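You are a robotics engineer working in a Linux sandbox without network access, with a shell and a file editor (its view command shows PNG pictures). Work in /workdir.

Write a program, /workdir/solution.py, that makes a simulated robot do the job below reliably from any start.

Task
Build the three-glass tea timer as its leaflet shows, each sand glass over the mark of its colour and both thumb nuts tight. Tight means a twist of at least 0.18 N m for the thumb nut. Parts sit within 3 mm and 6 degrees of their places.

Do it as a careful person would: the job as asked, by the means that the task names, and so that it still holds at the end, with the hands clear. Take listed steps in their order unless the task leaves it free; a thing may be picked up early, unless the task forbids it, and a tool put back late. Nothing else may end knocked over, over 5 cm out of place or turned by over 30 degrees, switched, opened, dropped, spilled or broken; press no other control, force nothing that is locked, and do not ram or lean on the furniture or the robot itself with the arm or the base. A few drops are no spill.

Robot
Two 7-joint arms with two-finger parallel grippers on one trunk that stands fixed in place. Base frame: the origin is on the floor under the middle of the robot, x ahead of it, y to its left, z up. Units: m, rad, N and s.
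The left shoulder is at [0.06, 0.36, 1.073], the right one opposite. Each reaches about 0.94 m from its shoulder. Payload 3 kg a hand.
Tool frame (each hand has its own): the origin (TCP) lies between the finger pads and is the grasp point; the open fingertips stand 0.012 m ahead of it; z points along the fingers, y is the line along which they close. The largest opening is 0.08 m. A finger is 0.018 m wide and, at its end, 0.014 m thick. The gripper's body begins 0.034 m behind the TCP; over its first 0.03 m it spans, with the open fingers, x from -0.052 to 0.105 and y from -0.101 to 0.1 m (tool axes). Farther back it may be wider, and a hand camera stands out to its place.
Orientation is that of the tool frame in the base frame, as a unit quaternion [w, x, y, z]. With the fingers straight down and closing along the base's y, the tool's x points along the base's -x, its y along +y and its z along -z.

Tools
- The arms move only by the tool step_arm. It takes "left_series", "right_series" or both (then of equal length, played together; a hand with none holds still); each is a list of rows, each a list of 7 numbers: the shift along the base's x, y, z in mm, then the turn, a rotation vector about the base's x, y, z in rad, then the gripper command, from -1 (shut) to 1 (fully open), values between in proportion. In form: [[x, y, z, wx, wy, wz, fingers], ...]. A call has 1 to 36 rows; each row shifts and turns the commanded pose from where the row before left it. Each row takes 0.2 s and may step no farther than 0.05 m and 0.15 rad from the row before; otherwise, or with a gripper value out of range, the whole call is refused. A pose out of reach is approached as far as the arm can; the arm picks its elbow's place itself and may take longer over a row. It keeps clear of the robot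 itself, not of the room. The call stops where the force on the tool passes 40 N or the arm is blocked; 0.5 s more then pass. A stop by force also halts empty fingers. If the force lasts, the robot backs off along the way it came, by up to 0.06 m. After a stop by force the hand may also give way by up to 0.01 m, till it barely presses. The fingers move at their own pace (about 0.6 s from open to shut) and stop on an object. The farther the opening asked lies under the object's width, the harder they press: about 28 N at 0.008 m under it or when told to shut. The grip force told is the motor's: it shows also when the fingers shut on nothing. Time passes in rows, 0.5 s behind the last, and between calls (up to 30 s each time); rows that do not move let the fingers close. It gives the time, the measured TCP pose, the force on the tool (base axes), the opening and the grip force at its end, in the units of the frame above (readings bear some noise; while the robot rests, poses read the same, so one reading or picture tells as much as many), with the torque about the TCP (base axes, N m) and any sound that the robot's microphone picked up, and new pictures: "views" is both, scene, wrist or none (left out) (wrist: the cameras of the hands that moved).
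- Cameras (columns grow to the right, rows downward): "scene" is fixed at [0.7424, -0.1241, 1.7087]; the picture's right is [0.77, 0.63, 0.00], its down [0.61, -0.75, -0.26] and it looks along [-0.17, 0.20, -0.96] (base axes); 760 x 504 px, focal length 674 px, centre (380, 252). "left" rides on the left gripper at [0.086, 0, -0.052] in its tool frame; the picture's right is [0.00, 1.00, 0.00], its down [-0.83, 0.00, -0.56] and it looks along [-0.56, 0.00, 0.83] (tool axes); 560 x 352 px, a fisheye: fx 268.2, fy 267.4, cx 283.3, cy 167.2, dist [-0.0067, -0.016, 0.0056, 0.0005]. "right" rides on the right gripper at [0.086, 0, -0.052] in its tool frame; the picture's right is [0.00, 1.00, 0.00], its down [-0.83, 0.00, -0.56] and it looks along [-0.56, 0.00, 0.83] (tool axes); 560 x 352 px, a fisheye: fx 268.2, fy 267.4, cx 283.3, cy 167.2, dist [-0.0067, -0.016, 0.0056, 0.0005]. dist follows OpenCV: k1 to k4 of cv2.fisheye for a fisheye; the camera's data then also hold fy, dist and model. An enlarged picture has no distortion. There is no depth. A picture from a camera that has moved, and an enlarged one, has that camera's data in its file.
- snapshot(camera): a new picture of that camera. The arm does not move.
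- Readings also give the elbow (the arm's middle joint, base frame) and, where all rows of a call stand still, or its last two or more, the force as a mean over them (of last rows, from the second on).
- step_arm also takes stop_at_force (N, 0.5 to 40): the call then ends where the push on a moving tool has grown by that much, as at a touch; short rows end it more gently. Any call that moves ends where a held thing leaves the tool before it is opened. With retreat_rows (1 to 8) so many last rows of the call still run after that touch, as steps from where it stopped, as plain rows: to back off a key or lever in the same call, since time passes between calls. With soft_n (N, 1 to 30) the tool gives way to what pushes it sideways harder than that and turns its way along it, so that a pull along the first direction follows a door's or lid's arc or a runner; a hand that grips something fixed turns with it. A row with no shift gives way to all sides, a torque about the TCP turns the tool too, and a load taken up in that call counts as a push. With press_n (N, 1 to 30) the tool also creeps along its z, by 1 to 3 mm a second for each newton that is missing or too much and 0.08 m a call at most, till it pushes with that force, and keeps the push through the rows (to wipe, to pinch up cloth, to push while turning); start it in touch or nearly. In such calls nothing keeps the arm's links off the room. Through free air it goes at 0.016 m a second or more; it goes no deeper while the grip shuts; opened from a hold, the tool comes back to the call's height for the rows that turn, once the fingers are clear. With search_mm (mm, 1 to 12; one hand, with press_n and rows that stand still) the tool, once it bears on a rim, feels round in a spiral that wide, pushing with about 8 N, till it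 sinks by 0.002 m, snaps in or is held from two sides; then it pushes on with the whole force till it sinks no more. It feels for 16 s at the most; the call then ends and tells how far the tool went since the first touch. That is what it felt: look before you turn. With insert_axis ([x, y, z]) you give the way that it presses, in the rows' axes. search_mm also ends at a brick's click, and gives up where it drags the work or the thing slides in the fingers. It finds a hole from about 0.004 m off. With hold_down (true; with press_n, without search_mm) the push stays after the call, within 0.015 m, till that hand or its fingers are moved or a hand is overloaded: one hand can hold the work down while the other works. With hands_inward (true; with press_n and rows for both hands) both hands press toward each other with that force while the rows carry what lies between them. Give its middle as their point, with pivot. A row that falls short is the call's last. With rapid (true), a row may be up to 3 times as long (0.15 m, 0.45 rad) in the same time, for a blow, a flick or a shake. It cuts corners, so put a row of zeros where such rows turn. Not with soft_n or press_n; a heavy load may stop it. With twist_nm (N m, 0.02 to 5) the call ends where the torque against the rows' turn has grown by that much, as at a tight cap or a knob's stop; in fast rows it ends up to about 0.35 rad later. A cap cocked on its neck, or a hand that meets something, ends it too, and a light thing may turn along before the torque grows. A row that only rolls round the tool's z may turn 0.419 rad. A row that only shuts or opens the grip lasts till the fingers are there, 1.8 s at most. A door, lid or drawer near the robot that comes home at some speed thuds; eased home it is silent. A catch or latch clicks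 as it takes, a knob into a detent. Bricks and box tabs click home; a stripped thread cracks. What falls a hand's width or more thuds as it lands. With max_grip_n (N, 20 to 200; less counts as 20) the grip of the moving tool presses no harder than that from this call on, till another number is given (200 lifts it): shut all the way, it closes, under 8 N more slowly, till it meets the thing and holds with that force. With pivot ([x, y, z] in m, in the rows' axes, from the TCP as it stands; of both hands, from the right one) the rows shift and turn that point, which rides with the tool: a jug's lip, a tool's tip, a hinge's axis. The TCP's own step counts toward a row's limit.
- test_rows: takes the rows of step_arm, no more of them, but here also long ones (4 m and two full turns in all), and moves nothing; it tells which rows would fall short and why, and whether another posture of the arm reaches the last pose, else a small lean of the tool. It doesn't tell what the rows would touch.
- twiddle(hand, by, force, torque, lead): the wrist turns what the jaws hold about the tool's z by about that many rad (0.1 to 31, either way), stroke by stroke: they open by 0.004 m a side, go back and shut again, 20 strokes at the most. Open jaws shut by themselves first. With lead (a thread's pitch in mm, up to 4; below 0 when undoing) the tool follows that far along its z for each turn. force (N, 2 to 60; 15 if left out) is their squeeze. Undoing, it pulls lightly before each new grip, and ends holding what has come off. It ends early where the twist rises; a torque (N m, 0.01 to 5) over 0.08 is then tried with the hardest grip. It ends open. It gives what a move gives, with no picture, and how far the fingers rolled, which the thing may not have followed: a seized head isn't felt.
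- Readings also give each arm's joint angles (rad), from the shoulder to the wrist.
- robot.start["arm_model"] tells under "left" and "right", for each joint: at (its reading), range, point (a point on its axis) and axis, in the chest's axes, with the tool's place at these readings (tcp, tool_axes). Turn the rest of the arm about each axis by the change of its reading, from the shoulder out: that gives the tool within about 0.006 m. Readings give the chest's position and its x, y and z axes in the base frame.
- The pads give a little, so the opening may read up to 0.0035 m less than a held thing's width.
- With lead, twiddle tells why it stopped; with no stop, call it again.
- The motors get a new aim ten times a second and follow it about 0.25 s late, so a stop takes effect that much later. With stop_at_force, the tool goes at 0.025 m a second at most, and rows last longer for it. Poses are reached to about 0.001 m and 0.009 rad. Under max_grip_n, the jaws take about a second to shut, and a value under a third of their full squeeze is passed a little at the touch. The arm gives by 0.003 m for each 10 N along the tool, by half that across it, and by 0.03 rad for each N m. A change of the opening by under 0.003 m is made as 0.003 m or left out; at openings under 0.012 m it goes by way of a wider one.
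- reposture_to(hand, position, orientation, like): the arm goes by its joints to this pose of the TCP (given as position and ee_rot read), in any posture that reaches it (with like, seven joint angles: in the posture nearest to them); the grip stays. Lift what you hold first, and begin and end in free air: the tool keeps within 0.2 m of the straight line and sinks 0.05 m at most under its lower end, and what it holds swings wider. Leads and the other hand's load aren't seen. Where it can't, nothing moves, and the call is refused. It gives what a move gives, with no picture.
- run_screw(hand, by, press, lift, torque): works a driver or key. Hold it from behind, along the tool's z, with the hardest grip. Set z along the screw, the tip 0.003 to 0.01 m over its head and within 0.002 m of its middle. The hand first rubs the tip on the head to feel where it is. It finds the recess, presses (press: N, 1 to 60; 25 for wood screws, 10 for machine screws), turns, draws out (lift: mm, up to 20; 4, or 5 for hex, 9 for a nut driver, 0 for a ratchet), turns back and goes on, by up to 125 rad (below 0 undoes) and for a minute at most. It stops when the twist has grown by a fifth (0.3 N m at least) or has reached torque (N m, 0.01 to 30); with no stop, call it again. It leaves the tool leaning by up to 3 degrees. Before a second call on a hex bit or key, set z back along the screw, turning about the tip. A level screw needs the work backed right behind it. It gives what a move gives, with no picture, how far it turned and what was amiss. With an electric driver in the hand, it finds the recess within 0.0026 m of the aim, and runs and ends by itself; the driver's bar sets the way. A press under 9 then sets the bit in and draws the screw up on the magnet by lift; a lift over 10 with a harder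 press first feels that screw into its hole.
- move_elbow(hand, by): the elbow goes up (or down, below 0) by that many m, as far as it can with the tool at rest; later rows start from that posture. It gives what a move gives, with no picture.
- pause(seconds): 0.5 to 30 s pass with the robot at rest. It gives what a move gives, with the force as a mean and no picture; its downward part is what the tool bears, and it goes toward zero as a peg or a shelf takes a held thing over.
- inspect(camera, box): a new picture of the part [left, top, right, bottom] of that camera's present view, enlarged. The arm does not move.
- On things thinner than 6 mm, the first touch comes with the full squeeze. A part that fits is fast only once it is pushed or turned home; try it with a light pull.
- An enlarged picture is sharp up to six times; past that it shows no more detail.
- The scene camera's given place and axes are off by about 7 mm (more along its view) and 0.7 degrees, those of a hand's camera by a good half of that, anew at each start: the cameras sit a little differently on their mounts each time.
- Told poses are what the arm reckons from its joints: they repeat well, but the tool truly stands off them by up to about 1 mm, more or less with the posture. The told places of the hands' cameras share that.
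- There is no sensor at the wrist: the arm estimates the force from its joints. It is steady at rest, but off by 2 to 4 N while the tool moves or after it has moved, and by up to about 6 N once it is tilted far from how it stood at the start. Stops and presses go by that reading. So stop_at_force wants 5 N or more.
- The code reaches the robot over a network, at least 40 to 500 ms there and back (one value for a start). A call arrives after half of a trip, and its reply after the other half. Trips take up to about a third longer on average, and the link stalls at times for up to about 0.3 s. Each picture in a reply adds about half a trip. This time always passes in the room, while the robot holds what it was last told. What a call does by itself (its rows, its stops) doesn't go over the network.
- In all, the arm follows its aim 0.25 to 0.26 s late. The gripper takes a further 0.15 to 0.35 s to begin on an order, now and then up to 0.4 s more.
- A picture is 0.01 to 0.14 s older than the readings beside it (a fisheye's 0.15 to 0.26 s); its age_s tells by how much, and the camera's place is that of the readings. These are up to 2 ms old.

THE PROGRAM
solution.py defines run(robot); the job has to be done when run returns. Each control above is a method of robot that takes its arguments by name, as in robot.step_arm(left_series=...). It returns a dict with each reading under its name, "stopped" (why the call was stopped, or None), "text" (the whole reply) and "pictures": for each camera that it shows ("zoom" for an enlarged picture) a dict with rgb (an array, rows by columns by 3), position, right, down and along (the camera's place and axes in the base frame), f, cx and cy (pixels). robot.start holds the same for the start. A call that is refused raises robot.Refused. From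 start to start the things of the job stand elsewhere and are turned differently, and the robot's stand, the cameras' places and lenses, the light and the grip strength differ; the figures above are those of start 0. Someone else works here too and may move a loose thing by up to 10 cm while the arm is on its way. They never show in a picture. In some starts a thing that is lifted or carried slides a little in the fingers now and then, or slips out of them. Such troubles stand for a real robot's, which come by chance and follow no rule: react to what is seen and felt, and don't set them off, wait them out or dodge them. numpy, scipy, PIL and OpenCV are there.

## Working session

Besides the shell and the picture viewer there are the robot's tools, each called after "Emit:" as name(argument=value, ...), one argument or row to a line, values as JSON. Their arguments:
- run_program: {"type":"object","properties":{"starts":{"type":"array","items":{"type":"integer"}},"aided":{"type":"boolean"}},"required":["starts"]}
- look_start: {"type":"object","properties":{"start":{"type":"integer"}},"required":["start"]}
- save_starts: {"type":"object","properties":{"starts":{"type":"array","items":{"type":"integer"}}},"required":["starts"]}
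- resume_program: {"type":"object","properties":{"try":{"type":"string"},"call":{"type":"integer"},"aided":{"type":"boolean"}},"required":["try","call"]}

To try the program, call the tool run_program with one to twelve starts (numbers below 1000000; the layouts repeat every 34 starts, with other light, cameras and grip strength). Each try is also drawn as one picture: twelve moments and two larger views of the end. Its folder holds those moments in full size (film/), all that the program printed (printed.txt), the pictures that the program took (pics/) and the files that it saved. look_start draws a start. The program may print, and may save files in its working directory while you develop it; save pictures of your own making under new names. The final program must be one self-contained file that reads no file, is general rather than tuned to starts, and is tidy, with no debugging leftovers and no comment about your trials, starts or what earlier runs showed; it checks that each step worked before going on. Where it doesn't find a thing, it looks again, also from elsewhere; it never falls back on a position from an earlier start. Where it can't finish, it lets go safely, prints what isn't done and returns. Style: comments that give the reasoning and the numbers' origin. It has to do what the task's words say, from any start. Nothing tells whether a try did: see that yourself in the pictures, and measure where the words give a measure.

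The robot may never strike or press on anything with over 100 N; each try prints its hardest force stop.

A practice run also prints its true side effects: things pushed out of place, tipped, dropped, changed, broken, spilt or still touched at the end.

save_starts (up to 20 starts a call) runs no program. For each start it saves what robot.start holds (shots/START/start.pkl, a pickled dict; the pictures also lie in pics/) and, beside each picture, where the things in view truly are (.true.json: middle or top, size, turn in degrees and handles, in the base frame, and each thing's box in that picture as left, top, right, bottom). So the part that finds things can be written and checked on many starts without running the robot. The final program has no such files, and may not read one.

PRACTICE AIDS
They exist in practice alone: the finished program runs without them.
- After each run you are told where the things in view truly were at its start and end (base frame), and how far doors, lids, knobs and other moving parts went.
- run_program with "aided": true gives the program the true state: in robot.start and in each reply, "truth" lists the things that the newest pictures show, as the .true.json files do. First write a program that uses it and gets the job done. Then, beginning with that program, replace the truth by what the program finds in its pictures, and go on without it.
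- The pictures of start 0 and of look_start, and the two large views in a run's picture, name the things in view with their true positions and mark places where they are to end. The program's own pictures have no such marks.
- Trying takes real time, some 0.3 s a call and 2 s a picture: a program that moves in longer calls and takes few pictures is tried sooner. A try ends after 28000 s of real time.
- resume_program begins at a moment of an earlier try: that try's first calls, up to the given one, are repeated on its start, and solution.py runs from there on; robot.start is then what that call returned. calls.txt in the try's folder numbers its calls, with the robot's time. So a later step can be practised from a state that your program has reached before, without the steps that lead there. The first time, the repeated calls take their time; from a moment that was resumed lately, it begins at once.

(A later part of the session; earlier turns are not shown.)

```bash
cd /workdir; cat dev/c_parts.py dev/d_bench.py
```

```text
# ---------------------------------------------------------------------------- the parts
def ring(radius, z, x=0.0, count=40):
    a = np.linspace(0, 2 * np.pi, count, endpoint=False)
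    return np.c_[x + radius * np.cos(a), radius * np.sin(a), np.full(count, z)]


def cylinder(radius, low, high, chamfer, x=0.0):
    return np.vstack([ring(radius - chamfer, low, x), ring(radius, low + chamfer, x),
                      ring(radius, high - chamfer, x), ring(radius - chamfer, high, x)])


def block(low, high, chamfer=0.0):
    corners = np.array(list(itertools.product(*zip(low, high))), float)
    inward = np.sign(corners.mean(axis=0) - corners) * chamfer
    return np.vstack([corners + inward * keep for keep in 1 - np.eye(3)])


def slab(size, chamfer):
    return block((-size[0] / 2, -size[1] / 2, 0), (size[0] / 2, size[1] / 2, size[2]), chamfer)


class Solid:
    """A convex piece of a part. Its outline in a picture is the hull of its corners. Its
    stuff tells which colour lies inside that outline. A flat one, such as a hole's rim, hides nothing."""

    def __init__(self, corners, stuff):
        self.corners, self.stuff = corners, stuff
        self.middle = corners.mean(axis=0)
        self.radius = np.linalg.norm(corners - self.middle, axis=1).max()
        self.size = np.sort(np.ptp(corners, axis=0))[1]
        flat = np.ptp(corners, axis=0).min() == 0
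        self.planes = None if flat else np.unique(ConvexHull(corners).equations.round(7), axis=0)

    def surface(self):
        """Points on the solid, some 6 mm apart (more on large ones), with its corners among them."""
        step = max(0.006, self.size / 30)
        points = [self.corners]
        for a, b, c in self.corners[ConvexHull(self.corners).simplices] if self.planes is not None else ():
            count = int(np.linalg.norm([b - a, c - a, c - b], axis=1).max() / step) + 2
            shares = np.array([(i, j) for i in range(count + 1) for j in range(count + 1 - i)]) / count
            points.append(a + shares @ [b - a, c - a])
        points = np.vstack(points)
        return points[np.unique((points / step).round(), axis=0, return_index=True)[1]]

    def outside(self, points):
        """About how far the points lie outside the solid (own axes), below zero inside."""
        return (points @ self.planes[:, :3].T + self.planes[:, 3]).max(axis=-1)

    def hides(self, eye, points):
        """Which of the points lie behind or inside the solid, seen from the eye (own axes)."""
        hidden = np.linalg.norm(np.cross(unit(points - eye), self.middle - eye), axis=1) < self.radius + 0.001
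        if not hidden.any():
            return hidden
        normals, offsets = self.planes[:, :3], self.planes[:, 3]
        outside = normals @ eye + offsets - 0.0005      # grown a little: edges right beside it are unsafe too
        rate = (points[hidden] - eye) @ normals.T
        share = -outside / np.where(np.abs(rate) < 1e-12, 1e-12, rate)
        enters = np.where(rate < 0, share, 0.0).max(axis=1)
        leaves = np.where(rate >= 0, share, 1.0).min(axis=1)
        hidden[hidden] = enters < np.minimum(leaves, 1.0)
        return hidden


@functools.lru_cache(maxsize=None)
def solids_of(kind, colour=""):
    if kind == "base":
        solids = [Solid(slab(BASE_SIZE, WOOD_CHAMFER), "walnut")]
        solids += [Solid(ring(POCKET_R, BASE_SIZE[2], k * POCKET_X), "hole") for k in (-1, 0, 1)]
        for x in (-ROD_X, ROD_X):
            solids += [Solid(cylinder(ROD_R, BASE_SIZE[2], ROD_TOP - THREAD_LENGTH, 0.0, x), "mirror"),
                       Solid(cylinder(ROD_R, ROD_TOP - THREAD_LENGTH, ROD_TOP, 0.0008, x), "steel")]
        return solids
    if kind == "bar":
        return [Solid(slab(BAR_SIZE, WOOD_CHAMFER), "walnut")] + [
            Solid(ring(radius, BAR_SIZE[2] - 0.001, x), "hole") for x, radius in BAR_HOLES]
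    if kind == "pillar":
        return [Solid(cylinder(PILLAR_R, 0.0, PILLAR_H, 0.0006), "brass"),
                Solid(ring(BORE_R, 0.0), "hole"), Solid(ring(BORE_R, PILLAR_H), "hole")]
    if kind == "glass":
        return [Solid(cylinder(GLASS_R, 0.0, GLASS_CAPS[0], 0.001), colour),
                Solid(cylinder(GLASS_R - 0.001, GLASS_CAPS[0], GLASS_CAPS[1], 0.0), "mirror"),
                Solid(cylinder(GLASS_R, GLASS_CAPS[1], GLASS_SHOULDER, 0.0014), colour),
                Solid(cylinder(NUB_R, GLASS_SHOULDER, GLASS_H, 0.0012), colour)]
    if kind == "nut":
        return [Solid(cylinder(NUT_R, COLLAR_H, NUT_H, 0.0006), "brass"),
                Solid(cylinder(COLLAR_R, 0.0, COLLAR_H, 0.0), "mirror"), Solid(ring(ROD_R, 0.0), "hole")]
    if kind == "leaflet":
        width, back, height = LEAFLET
        return [Solid(np.array([(x, y, z) for x in (-width / 2, width / 2) for y, z in ((0, 0), (back, height), (back, height - 0.004))]), "paper")]
    if kind.endswith("holder"):
        return [Solid(slab(size, 0.0) + [x, 0, 0], "mirror") for x, size in HOLDER_BLOCKS[kind.split()[0]]]
    if kind == "hand":
        return [Solid(block(*box), "mirror") for box in HAND_BOXES]
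    if kind == "pads":
        strips = [(-PAD_HALF, PAD_HALF, "black"), (PAD_HALF, CARRIER_HALF, "grey"), (-CARRIER_HALF, -PAD_HALF, "grey")]
        return [Solid(np.array([(FINGER_WIDTH / 2, y, z) for y in (a, b) for z in PAD_ENDS]), stuff) for a, b, stuff in strips]
    return [Solid(block((0, 0, 0), (FINGER_WIDTH, FINGER_DEPTH, 0.05)), "mirror")]


@dataclass(eq=False)
class Part:
    kind: str
    p: np.ndarray                   # the middle of its underside
    R: np.ndarray = field(default_factory=lambda: np.eye(3))
    colour: str = ""
    sure: bool = True               # or else it wants a closer look before it is grasped

    @property
    def name(self):
        return f"{self.colour} {self.kind}".strip()

    @property
    def middle(self):
        return self.point(z=HEIGHTS.get(self.kind, 0.0) / 2)

    @property
    def yaw(self):
        return heading(self.R[:, 0])

    @property
    def lean(self):
        return np.degrees(np.arccos(np.clip(self.R[2, 2], -1, 1)))

    @property
    def lies(self):
        """Whether it leans too much, either way up, for the fingers to right it as they shut."""
        return 15 < self.lean < 165

    @property
    def solids(self):
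        return solids_of(self.kind, self.colour)

    def point(self, x=0.0, y=0.0, z=0.0):
        return self.p + self.R @ [x, y, z]

    def seen_from(self, p, R):
        """The part in the axes of a frame."""
        return replace(self, p=(self.p - p) @ R, R=R.T @ self.R)

    def carried_by(self, p, R):
        """A part that is given in the axes of a frame, in the room's."""
        return replace(self, p=p + R @ self.p, R=R @ self.R)

    def turned_to(self, R):
        """The part in that orientation, about the same middle."""
        return replace(self, p=self.middle - R @ self.R.T @ (self.middle - self.p), R=R)

    def turned_over(self):
        return self.turned_to(self.R * [-1, 1, -1])

    def resting(self, floor, lean=0.0, yaw=0.0):
        """The part leaning toward that yaw, with its lowest point at the floor's height."""
        part = self.turned_to(turn_z(yaw) @ Rotation.from_euler("y", lean, degrees=True).as_matrix())
        return replace(part, p=part.p + up(floor - part.bottom))

    @property
    def bottom(self):
        return self.corners()[:, 2].min()

    def settled(self, floor):
        """The part once it has tipped onto its nearest face or side."""
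        lean = 90 * round(self.lean / 90)
        return self.resting(floor, lean, heading(self.R[:, 2]) if lean == 90 else self.yaw)

    def corners(self):
        return self.p + np.vstack([solid.corners for solid in self.solids]) @ self.R.T

    def surface(self):
        return self.p + np.vstack([solid.surface for solid in self.solids]) @ self.R.T

    def runs_into(self, other):
        """Whether its core lies in the other; a part that only rests on it does not."""
        points = (0.6 * self.surface() + 0.4 * self.middle - other.p) @ other.R
        gaps = np.min([solid.outside(points) for solid in other.solids if solid.planes is not None], axis=0)
        return np.mean(gaps < 0.001) > 0.1

    def hides(self, eye, points, but=None):
        hidden = np.zeros(len(points), bool)
        for solid in self.solids:
            if solid is not but and solid.planes is not None:
                hidden |= solid.hides((eye - self.p) @ self.R, (points - self.p) @ self.R)
        return hidden


# ---------------------------------------------------------------------------- the bench
@dataclass(frozen=True)
class Handling:
    """How one kind of part is held and fitted."""
    width: float        # between the pads
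    opening: float      # 8 to 12 mm a side to spare, yet slim enough to pass its neighbours
    holds: tuple        # places for the TCP in its own axes, the best first
    tip: float          # how far the fingertips stay over its underside
    look: float         # from how far above the grasp it is measured; it is lifted as far
    entry: float = 0.0  # how far above the base's underside it first meets its seat,
    rest: float = 0.0   # and where it ends


HANDLING = {
    # By a rod, just above a fitted pillar.
    "base": Handling(2 * ROD_R, 0.030, ((-ROD_X, 0, 0.123), (ROD_X, 0, 0.123)), 0.0, 0.05),
    # So near its top that the rod's end stays short of the gripper's body.
    "pillar": Handling(2 * PILLAR_R, 0.035, ((0, 0, 0.082), (0, 0, 0.045)), 0.0, 0.05, ROD_TOP, BASE_SIZE[2]),
    # By a cap, never by the glass.
    "glass": Handling(2 * GLASS_R, 0.040, ((0, 0, 0.090), (0, 0, 0.007)), 0.0, 0.05, BASE_SIZE[2], POCKET_FLOOR),
    # Between or beyond the ribs of its holder.
    "bar": Handling(BAR_SIZE[1], 0.058, tuple((x, 0, 0.005) for x in (0, -0.025, 0.025, -0.068, 0.068)), -0.004, 0.09,
                    ROD_TOP, BAR_TOP - BAR_SIZE[2]),
    "nut": Handling(2 * NUT_R, 0.042, ((0, 0, 0.0155),), 0.002, 0.05, ROD_TOP, BAR_TOP)}
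HOVER = ROD_TOP + 0.015     # a held part's underside waits here; a slide in the fingers is less than that
CELL = 0.003
# The part of the room that the arms can get at, as a grid of x and y.
GRID = np.stack(np.meshgrid(0.2 + CELL * np.arange(300), -0.6 + CELL * np.arange(400), indexing="ij"), axis=-1)


@dataclass(frozen=True)
class Seat:
    """A part's place in the timer: x counts along the base, from its middle."""
    kind: str
    x: float
    colour: str = ""

    @property
    def name(self):
        return f"{self.colour} {self.kind}".strip()


NUT_SEATS = Seat("nut", -ROD_X), Seat("nut", ROD_X)


def lift_of(part):
    """A long part that lies is lifted so high that it could swing down in the fingers."""
    return max(HANDLING[part.kind].look, HEIGHTS[part.kind] if part.lies else 0.0)


@dataclass(frozen=True, eq=False)
class Bench:
    """What is known to be on the table."""
    table: float                # its height
    on_table: np.ndarray        # its cells of the grid
    base: Part
    marks: tuple = ()           # their colours along the base, once read
    filled: tuple = ()          # seats
    loose: tuple = ()
    fixtures: tuple = ()        # holders and leaflets
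    clutter: np.ndarray = field(default_factory=lambda: np.zeros((0, 3)))       # points on all else
    decoys: tuple = ()          # what the survey took for parts, but a closer look did not
    helper: np.ndarray = field(default_factory=lambda: np.zeros((0, 4)))        # balls: an arm that steadies the timer

    def empty_seats(self):
        """In the leaflet's order."""
        glasses = [Seat("glass", k * POCKET_X, colour) for k, colour in zip((-1, 0, 1), self.marks or COLOURS)]
        seats = [Seat("pillar", -ROD_X), Seat("pillar", ROD_X), *glasses, Seat("bar", 0.0), *NUT_SEATS]
        return [seat for seat in seats if seat not in self.filled]

    def next_seats(self):
        """The glasses may go in in any order, so one that has fallen on the base comes first."""
        empty = self.empty_seats()
        names = [seat.name for seat in empty if seat.kind == empty[0].kind]
        names = [part.name for part in self.loose if part.name in names and flat_distance(part.middle, self.base.p) < ROD_X] or names
        return [seat for seat in empty if seat.name == names[0]]

    def on(self, seat, height=None):
        """The part as it sits in the seat, or at that height over it."""
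        height = HANDLING[seat.kind].rest if height is None else height
        return Part(seat.kind, self.base.point(seat.x, 0, height), self.base.R, seat.colour)

    def emptied(self, seat):
        return replace(self, filled=tuple(other for other in self.filled if other != seat))

    def timer(self):
        return [self.base] + [self.on(seat) for seat in self.filled] if self.base else []

    @property
    def things(self):
        return [*self.timer, *self.loose, *self.fixtures]

    def without(self, part):
        if part.kind == "base":
            return replace(self, base=None)
        return replace(self, loose=tuple(other for other in self.loose if other is not part))

    def plus(self, part, seat=None):
        if part.kind == "base":
            return replace(self, base=part)
        return replace(self, filled=(*self.filled, seat)) if seat else replace(self, loose=(*self.loose, part))

    def balls(self):
        """All that a hand could touch, grown by how far off the survey may have it."""
        return np.vstack([self.helper, as_balls(self.clutter, 0.01),
                          *(as_balls(part.surface(), 0.002) for part in (*self.timer, *self.loose)),
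                          *(as_balls(part.surface(), 0.005 * (part.kind == "leaflet")) for part in self.fixtures)])

    def room(self):
        """For each cell of the grid, how far off the nearest thing or the table's rim is."""
        free = self.on_table.copy()
        cells = np.clip(((self.balls[:, :2] - GRID[0, 0]) / CELL).round().astype(int), 0, np.subtract(free.shape, 1))
        free[cells[:, 0], cells[:, 1]] = 0
        return CELL * cv2.distanceTransform(free, cv2.DIST_L2, 5)

    def room_at(self, points):
        return sample(self.room, (points[..., 1::-1] - GRID[0, 0, ::-1]) / CELL)
```

```bash
cd /workdir; cat dev/g_plan.py
```

```text
# ---------------------------------------------------------------------------- planning
# Costs count risk: next to nothing for a roomy, upright grasp, about 2 at the limit of reach or room.
TILTS = (0, -12, 12, -20, 20, -28, 28, -33, -38, -44, -50)      # at the table's level the hand's body allows no more
TILT_RANGE = (-80, 50)
SET_DOWN_COST = {"nut": 1.5, "bar": 2.5, "glass": 4.0, "pillar": 5.0, "base": 3.5}      # slim things may topple
HOPELESS = 1000.0
LEAST_STROKE = 105  # of the wrist's 300 degrees; the six turns of a nut would take too long with less
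NUT_TIPS = 20       # a nut that is let go at this slant tips onto its nearer side; it would from 26 degrees


def ready_pose(arm):
    """High over the table, before its own shoulder."""
    return Pose(np.array([0.56, 0.22 * arm.side, 1.15]))


def tilt_cost(tilt):
    """Leaning forward brings the camera down toward the table; leaning back lifts it."""
    return 0.15 * (tilt != 0) + abs(tilt) / 100 + max(tilt - 20, 0) / 30 + max(-tilt - 60, 0) / 30


def upright_tilt(load):
    """The hand's tilt at which its load stands upright."""
    return np.degrees(np.arctan2(-load.R[0, 2], -load.R[2, 2]))


def pose_for(load, part, yaw):
    """The hand's pose, of about that yaw, which puts its load where the part is."""
    ahead, _, rise = part.R[:, 2] @ turn_z(yaw)
    pose = Pose(part.p, yaw, round(wrap(upright_tilt(load) - np.degrees(np.arctan2(ahead, rise))), 6))
    if part.kind in ("bar", "base"):
        pose = replace(pose, yaw=yaw + wrap(part.yaw - heading(pose.R @ load.R[:, 0]), 180))
    return pose.shifted(-pose.R @ load.p)


def poses_for(arm, load, part):
    """All such poses that the wrist can take, the least roll first. The fingers close across the
    bar, along the base, across a round part that lies, and any way on one that stands."""
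    if part.kind in ("bar", "base"):
        yaws = arm.yaws_for(part.p, part.yaw + 90 * (part.kind == "base"), 180)
    elif part.lies:
        yaws = arm.yaws_for(part.p, heading(part.R[:, 2]), 180)
    else:
        yaws = arm.yaws_for(part.p, part.yaw, 15)
    poses = [pose_for(load, part, yaw) for yaw in yaws]
    return [pose for pose in poses if TILT_RANGE[0] <= pose.tilt <= TILT_RANGE[1]]


def held_at(part, hold, upright):
    """The part in the axes of a hand that has its TCP at the hold, and the part upright at that tilt."""
    pose = Pose(np.array(hold, float), 90 * (part.kind == "base"), upright)
    return replace(part, p=np.zeros(3), R=np.eye(3)).seen_from(pose.p, pose.R)


def off_the_floor(load, part, tilt, table):
    """The load, taken so much higher that the fingertips stay off what the part rests on."""
    vertical, near = Pose(part.p, 0, tilt).R[2], load.surface()
    underside = -(near[np.linalg.norm(near, axis=1) < 0.035] @ vertical).min()
    over_table = part.p[2] - load.p @ vertical - table
    lack = finger_reach(tilt) - min(underside - HANDLING[part.kind].tip, over_table - 0.0015)
    return replace(load, p=load.p - max(lack, 0) * vertical)


def grips(part, target, table):
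    """The ways to hold a part that let it be put down as the target: cost, the part as it is taken, and the load.
    The hand tilts about its closing line by as much as the part has to be righted."""
    holds = HANDLING[part.kind].holds
    sides = [part, part.turned_over()] if part.kind == "pillar" and part.lean > 15 else [part]      # its ends are alike
    for taken, hold, tilt in itertools.product(sides, holds if part.lies or part.kind in ("bar", "base") else holds[:1], TILTS):
        for upright in {round(wrap(tilt + sign * taken.lean), 1) for sign in (1, -1)}:
            end = round(min(wrap(upright - target.lean), wrap(upright + target.lean), key=abs), 1)
            if TILT_RANGE[0] <= end <= TILT_RANGE[1]:
                load = off_the_floor(off_the_floor(held_at(taken, hold, upright), taken, tilt, table), target, end, table)
                yield tilt_cost(tilt) + tilt_cost(end) + 25 * np.linalg.norm(np.subtract(hold, holds[0])) * (part.kind != "base"), taken, load


def swing_of(base, seat):
    """The way that the timer's far end goes when it turns along with that nut, clockwise."""
    return np.sign(seat.x) * base.R[:, 1]


def stop_pose(base, seat, yaw, tilt):
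    """Shut fingertips, as low as the bar's underside, 6 mm short of the side of its far end."""
    swing, pose = swing_of(base, seat), Pose(base.point(-1.1 * seat.x, 0, BAR_TOP - BAR_SIZE[2] + finger_reach(tilt)), yaw, tilt)
    fingers = np.abs(swing @ pose.R) @ [FINGER_WIDTH / 2, CARRIER_HALF, FINGERTIP]
    return pose.shifted(swing * (BAR_SIZE[1] / 2 + 0.006 + fingers))


@dataclass(frozen=True)
class Screwing:
    """How a hand turns a nut: its first pose and the length of its strokes. To tighten the nut,
    the other hand helps: it stands where the timer would turn to, as a stop."""
    cost: float = HOPELESS
    arm: Arm = None
    first: Pose = None
    stroke: float = 0.0
    helper: Arm = None
    stop: Pose = None
    slide: tuple = ()       # what has to come first, if anything: arm, poses, and the base after them


@dataclass(frozen=True)
class Move:
    """One part carried by one hand, to a seat or to a free place on the table."""
    cost: float = HOPELESS
    arm: Arm = None
    part: Part = None
    load: Part = None
    pick: Pose = None
    target: Part = None
    place: Pose = None
    seat: Seat = None
    stroke: float = 0.0     # for a nut

    def done_on(self, bench):
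        return bench.without(self.part).plus(self.target.settled(bench.table), self.seat)


def cost_of(moves):
    return sum(move.cost for move in moves)


class Planner:
    def __init__(self, arms):
        self.arms = arms
        self.active = None      # the arm that is over the table
        self.snags = []         # arms and poses that didn't work out

    def pose_cost(self, bench, arm, pose, opening, rise, enough=HOPELESS):
        """The cost of working at the pose and going straight up from it."""
        ends = pose, pose.shifted(up(rise))
        stretches = [arm.stretch(end) for end in ends]
        if min(stretches) < LEAST_STRETCH or max(stretches) > FULL_STRETCH:
            return HOPELESS
        cost = 2 * ramp(max(stretches), EASY_STRETCH, FULL_STRETCH) ** 2 + abs(pose.yaw - arm.own_yaw(pose.p)) / 1500
        cost += 3 * sum(other is arm and flat_distance(snag.p, pose.p) < 0.02 and abs(wrap(snag.yaw - pose.yaw, 180)) < 35
                        for other, snag in self.snags)
        if cost >= enough or arm.crowds_other(pose) or not all(arm.wrist_fits(end) and arm.elbow_fits(end) for end in ends):
            return HOPELESS
        gap = min(arm.clearance(pose, opening, bench.balls), arm.lowest_point(pose) - bench.table - 0.003)
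        return cost + 4 * ramp(-gap, -0.007, 0) ** 2 + 0.15 * ramp(-gap, -0.03, -0.007) if gap > 0 else HOPELESS

    def best_pose(self, bench, arm, load, part, rise, enough):
        """The cheapest pose that has the load where the part is, and its cost; the bench is without the part."""
        best = HOPELESS, None
        for pose in poses_for(arm, load, part):
            if abs(pose.yaw - arm.own_yaw(pose.p)) / 1500 >= min(best[0], enough):
                break
            cost = self.pose_cost(bench, arm, pose, HANDLING[part.kind].opening, rise, min(best[0], enough))
            if cost < best[0] and pose.p[2] - finger_reach(pose.tilt) > bench.table + 0.001:
                best = cost, pose
        return best

    def screwing(self, bench, arm, nut):
        """The best run of yaws for strokes on the nut; the bench is without the timer."""
        grasp, best = nut.p + HANDLING["nut"].holds[0], Screwing()
        poses = [Pose(grasp, arm.own_yaw(grasp) + roll) for roll in np.arange(arm.roll_range[1] - 15, arm.roll_range[0], -15)]
        costs = [self.pose_cost(bench, arm, pose, HANDLING["nut"].opening, 0.03) for pose in poses]
        for first, last in itertools.combinations(range(len(poses)), 2):
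            stroke = 15 * (last - first)
            cost = max(costs[first:last + 1]) + 150 / stroke - 0.5
            if stroke >= LEAST_STROKE and cost < best.cost:
                best = Screwing(cost, arm, poses[first], stroke)
        return best

    def steadied(self, bench, seat, enough=HOPELESS):
        """The best way for both hands to tighten the nut where it is. The helper reaches in from beyond the
        timer's far end, leaning away from the other hand. The harder a hand grips, the tighter it gets the nut."""
        best, rest, nut = Screwing(), bench.without(bench.base), bench.on(seat)
        outward = heading(bench.base.p - nut.p)
        for arm, helper in itertools.permutations(self.arms):
            weakness = 3 * max(ramp(helper.strength, 14, 22) - ramp(arm.strength, 14, 22), 0)
            alone = self.screwing(rest, arm, nut).cost if weakness < enough else HOPELESS
            for tilt, aside in itertools.product((45, -45, -60), (0, -30, 30)):
                for yaw in helper.yaws_for(nut.p, outward + 180 * (tilt > 0) + aside, 360)[:1]:
                    stop, cost = stop_pose(bench.base, seat, yaw, tilt), weakness + abs(aside) / 100
                    if cost + alone < enough:
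                        cost += self.pose_cost(rest, helper, stop, 0.0, 0.05)
                    if cost + alone < enough:
                        balls = helper.balls(stop)
                        plan = self.screwing(replace(rest, helper=balls), arm, nut)
                        if cost + plan.cost < enough and arm.clearance(ready_pose(arm), 0.0, balls) > 0.01:
                            enough = cost + plan.cost
                            best = replace(plan, cost=enough, helper=helper, stop=stop)
        return best

    def sliding(self, bench, shift, turn):
        """Cost, arm and poses to slide the timer so far by its bar, and the base in the end."""
        best, rest, shares = (HOPELESS, None, None), bench.without(bench.base), np.linspace(0, 1, 13)
        bases = [replace(bench.base, p=bench.base.p + share * shift, R=turn_z(share * turn) @ bench.base.R) for share in shares]
        rim = bench.base.solids[0].surface
        room = rest.room_at(np.array([base.p + rim @ base.R.T for base in bases])).min(axis=1)
        for arm in self.arms if room.min() >= min(room[0], 0.008) and room[-1] > 0.004 else ():
            for yaw in arm.yaws_for(bench.base.p, bench.base.yaw, 180):
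                poses = [Pose(base.point(z=BAR_TOP - BAR_SIZE[2] / 2), yaw + share * turn) for base, share in zip(bases, shares)]
                if arm.roll_range[0] < poses[-1].yaw - arm.own_yaw(poses[-1].p) < arm.roll_range[1]:
                    cost = max(self.pose_cost(rest, arm, pose, HANDLING["bar"].opening, 0.05) for pose in poses)
                    best = min(best, (cost, arm, poses), key=lambda way: way[0])
        return *best, bases[-1]

    def tightening(self, bench, seat):
        """The best way to tighten the nut, if need be after a slide of the timer."""
        best, steps = self.steadied(bench, seat), np.linspace(-0.16, 0.16, 9)
        slides = [(1 + 6 * np.hypot(x, y) + abs(turn) / 200, np.array([x, y, 0]), turn)
                  for x, y, turn in itertools.product(steps, steps, range(-180, 181, 30))]
        for effort, shift, turn in sorted(slides, key=lambda slide: slide[0]):
            if effort + 0.3 < best.cost:        # hardly any tightening costs less than that
                cost, arm, poses, base = self.sliding(bench, shift, turn)
                if effort + cost < best.cost:
                    plan = self.steadied(bench.plus(base), seat, best.cost - effort - cost)
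                    if plan.arm:
                        best = replace(plan, cost=effort + cost + plan.cost, slide=(arm, poses, base))
        return best

    def carry(self, bench, part, targets, seat=None):
        """The cheapest way to take the part to one of the targets, which all lean alike."""
        best, rest, how = Move(), bench.without(part), HANDLING[part.kind]
        holder = next((arm for arm in self.arms if arm.load and part not in bench.things), None)
        if holder:
            ways = [(0.0, holder, part, holder.load)]
        else:
            ways = [(cost + 0.2 * (arm is not self.active), arm, taken, load)
                    for cost, taken, load in grips(part, targets[0], bench.table) for arm in self.arms]
        for cost, arm, taken, load in sorted(ways, key=lambda way: way[0]):
            # From a steeper hand, the camera has the seat behind the fingers; a nut is screwed on straight.
            if cost >= best.cost or (seat and abs(upright_tilt(load)) > (3 if seat.kind == "nut" else 45)):
                continue
            pick_cost, pick = (0.0, None) if holder else self.best_pose(rest, arm, load, taken, lift_of(part), best.cost - cost)
            if cost + pick_cost >= best.cost or (pick and arm.clearance(pick, how.opening, as_balls(taken.surface())) < 0.004):
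                continue
            for target in targets:
                if seat in NUT_SEATS:
                    start = self.screwing(rest.without(rest.base), arm, target)
                    place_cost, place, stroke = start.cost, start.first, start.stroke
                else:
                    rise, stroke = bench.table + HOVER - target.p[2] if seat else how.look, 0.0
                    place_cost, place = self.best_pose(rest, arm, load, target, rise, best.cost - cost - pick_cost)
                if cost + pick_cost + place_cost < best.cost:
                    best = Move(cost + pick_cost + place_cost, arm, part, load, pick, target, place, seat, stroke)
        return best

    def places(self, bench, part, count, lean=0):
        """Free places for the part on the table: roomy, within easy reach of both arms, not far off."""
        rest, grid, options = bench.without(part), grid_at(bench.table, GRID[::4, ::4]), []
        long = part.kind in ("base", "bar")
        half_width = 0.05 if lean == 90 and part.kind != "nut" else np.abs(part.solids[0].corners[:, 1]).max()
        for yaw in range(0, 180, 30) if long else (0,):
            points = grid[:, :, None] + np.outer((-ROD_X, 0, ROD_X) if long else (0,), turn_z(yaw)[:, 0])
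            gap = rest.room_at(points).min(axis=2) - half_width
            far = np.max([np.linalg.norm((points - arm.shoulder)[..., :2], axis=3) for arm in self.arms], axis=(0, 3))
            score = np.minimum(gap, 0.06) - 0.4 * np.maximum(far - 0.74, 0) - 0.03 * np.linalg.norm((grid - part.p)[..., :2], axis=2)
            options += [(score[cell], yaw, grid[cell]) for cell in zip(*np.nonzero(gap > 0.015))]
        chosen = []
        for _, yaw, p in sorted(options, key=lambda option: -option[0]):
            if len(chosen) < count and all(flat_distance(p, other.p) + 0.001 * abs(wrap(yaw - other.yaw, 180)) > 0.05 for other in chosen):
                chosen.append(Part(part.kind, p, turn_z(yaw), part.colour))
        return [place.resting(bench.table, lean, yaw) for place in chosen for yaw in range(0, 360, 30)] if lean else chosen

    def route(self, bench, part, seat, may_shift=True):
        """The moves that get the part into the seat. On the way it may be set down and grasped afresh:
        a quarter turn nearer to upright each time, or, once, just as it is in a better place."""
        best, extra = [self.carry(bench, part, [bench.on(seat)], seat)], SET_DOWN_COST[part.kind]
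        lean = 90 * round(part.lean / 90)
        if part.kind == "nut":      # half a turn is too much for the hand
            righter = [lean - 90 + NUT_TIPS] if lean else []
        else:
            righter = [0] if lean else []
        for new_lean in righter + [lean] * may_shift:
            if cost_of(best) < (HOPELESS if new_lean == lean > 0 else extra + 1):
                break
            places = self.places(bench, part, 8 if part.lean > 15 else 3, new_lean)
            for _ in range(3):
                first = self.carry(bench, part, places) if places else Move()
                if first.cost + extra >= min(cost_of(best), HOPELESS) or (lean and cost_of(best) < HOPELESS):
                    break
                after = first.done_on(bench)
                best = min(best, [replace(first, cost=first.cost + extra), *self.route(after, after.loose[-1], seat, False)], key=cost_of)
                places = [place for place in places if flat_distance(place.middle, first.target.middle) > 0.01]
        return best

    def step(self, bench, held=None):
        """The cheapest moves that fill the next seats, starting with the held part if there is one."""
        seats, best = bench.next_seats(), [Move(3 * HOPELESS)]
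        if held:
            seats = [seat for seat in bench.empty_seats() if seat.name == held.name]
        for part, seat in itertools.product([held] if held else bench.loose, seats):
            if part.name == seat.name:
                moves = self.route(bench, part, seat)
                if len(seats) > 1 and cost_of(moves) < min(cost_of(best), HOPELESS):
                    moves += self.step(bench.without(part).plus(part, seat))
                best = min(best, moves, key=lambda moves: cost_of(moves) + HOPELESS * (moves[0].arm is None))
        return best

    def job_cost(self, bench, enough=HOPELESS):
        cost = 0.0
        while bench.empty_seats() and cost < enough:
            moves = self.step(bench)
            cost += cost_of(moves)
            for move in moves if cost < enough else ():
                bench = move.done_on(bench)
        for seat in NUT_SEATS:      # a slide of the whole timer seldom costs more than 2.5
            cost += min(self.steadied(bench, seat, 2.5).cost, 2.5) if cost < enough else 0.0
        return cost

    def base_move(self, bench):
        """The move of the base that makes the rest of the job easiest, or None if it best stays."""
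        best, least = None, self.job_cost(bench) - SET_DOWN_COST["base"]
        for place in self.places(bench, bench.base, 10):
            if least < 4:       # hardly any job costs less
                break
            move = self.carry(bench, bench.base, [place])
            cost = move.cost + self.job_cost(move.done_on(bench), least - move.cost) if move.cost < least else HOPELESS
            if cost < min(least, HOPELESS / 2):
                best, least = move, cost
        return best

    def side_view(self, bench, side):
        """The arm and pose that look most squarely and freely at one long side of the base, or None."""
        normal, face = side * bench.base.R[:, 1], bench.base.point(0, side * BASE_SIZE[1] / 2, BASE_SIZE[2] / 2)
        marks = face + np.outer(np.linspace(-0.045, 0.045, 10), bench.base.R[:, 0])
        best, least = None, HOPELESS
        for arm, back, height, tilt in itertools.product(self.arms, (0.1, 0.06, 0.02), (0.16, 0.2, 0.25), (0, -30)):
            for yaw in arm.yaws_for(face, heading(-normal), 45):
                pose = Pose(face + back * normal + up(height), yaw, tilt)
                eye = pose.p + pose.R @ CAMERA_AT
                ray = unit(face - eye)
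                ahead = CAMERA_AXES @ (ray @ pose.R)
                if ahead[2] > 0.85 and -0.45 < ahead[1] < 0.2:      # in the picture, and short of the fingers
                    cost = 4 * (1 + ray @ normal) + abs(tilt) / 100 + 0.5 * (arm is not self.active)
                    cost += 10 * np.any([thing.hides(eye, marks) for thing in (*bench.loose, *bench.fixtures)], axis=0).mean()
                    cost += self.pose_cost(bench, arm, pose, 0.04, 0.0, least - cost)
                    if cost < least:
                        best, least = (arm, pose), cost
        return best

    def round_views(self, bench, part):
        """The arm and poses from which its camera sees the part closely from three sides, or None."""
        best, least = None, HOPELESS
        for arm, height in itertools.product(self.arms, (0.09, 0.13, 0.18, 0.24, 0.3)):
            poses = [arm.within_reach(Pose(part.middle + up(height), arm.own_yaw(part.middle) + arm.side * roll)) for roll in (70, -20, -110)]
            cost = 10 * height + 0.3 * (arm is not self.active) + max(
                self.pose_cost(bench, arm, pose, 0.0, 0.0) + 30 * flat_distance(pose.p, part.middle) for pose in poses)
            if cost < least:
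                best, least = (arm, poses), cost
        return best

    def way(self, bench, arm, goal):
        """Up, across and down, no higher than it takes for hand and load to clear everything by 2 cm."""
        things = cKDTree(bench.balls[:, :3])
        opening = max(arm["width"], 0.04 * (arm.fingers + 1))

        def clear(pose):
            load = pose.p + arm.load.surface()[::3] @ pose.R.T if arm.load else pose.p[None]
            return (arm.clearance(pose, opening, bench.balls) > 0.02 and things.query(load)[0].min() > 0.02
                    and min(load[:, 2].min(), arm.lowest_point(pose)) > bench.table + 0.02)

        for z in goal.p[2] + np.arange(0, 0.4, 0.015):
            start = arm.aim.at_height(max(z, arm.aim.p[2]))
            across = [arm.within_reach(pose) for pose in (start, *start.steps_to(goal.at_height(z), 0.03, 7.5))]
            if all(clear(pose) for pose in across):
                break
        return [*across, goal]
```

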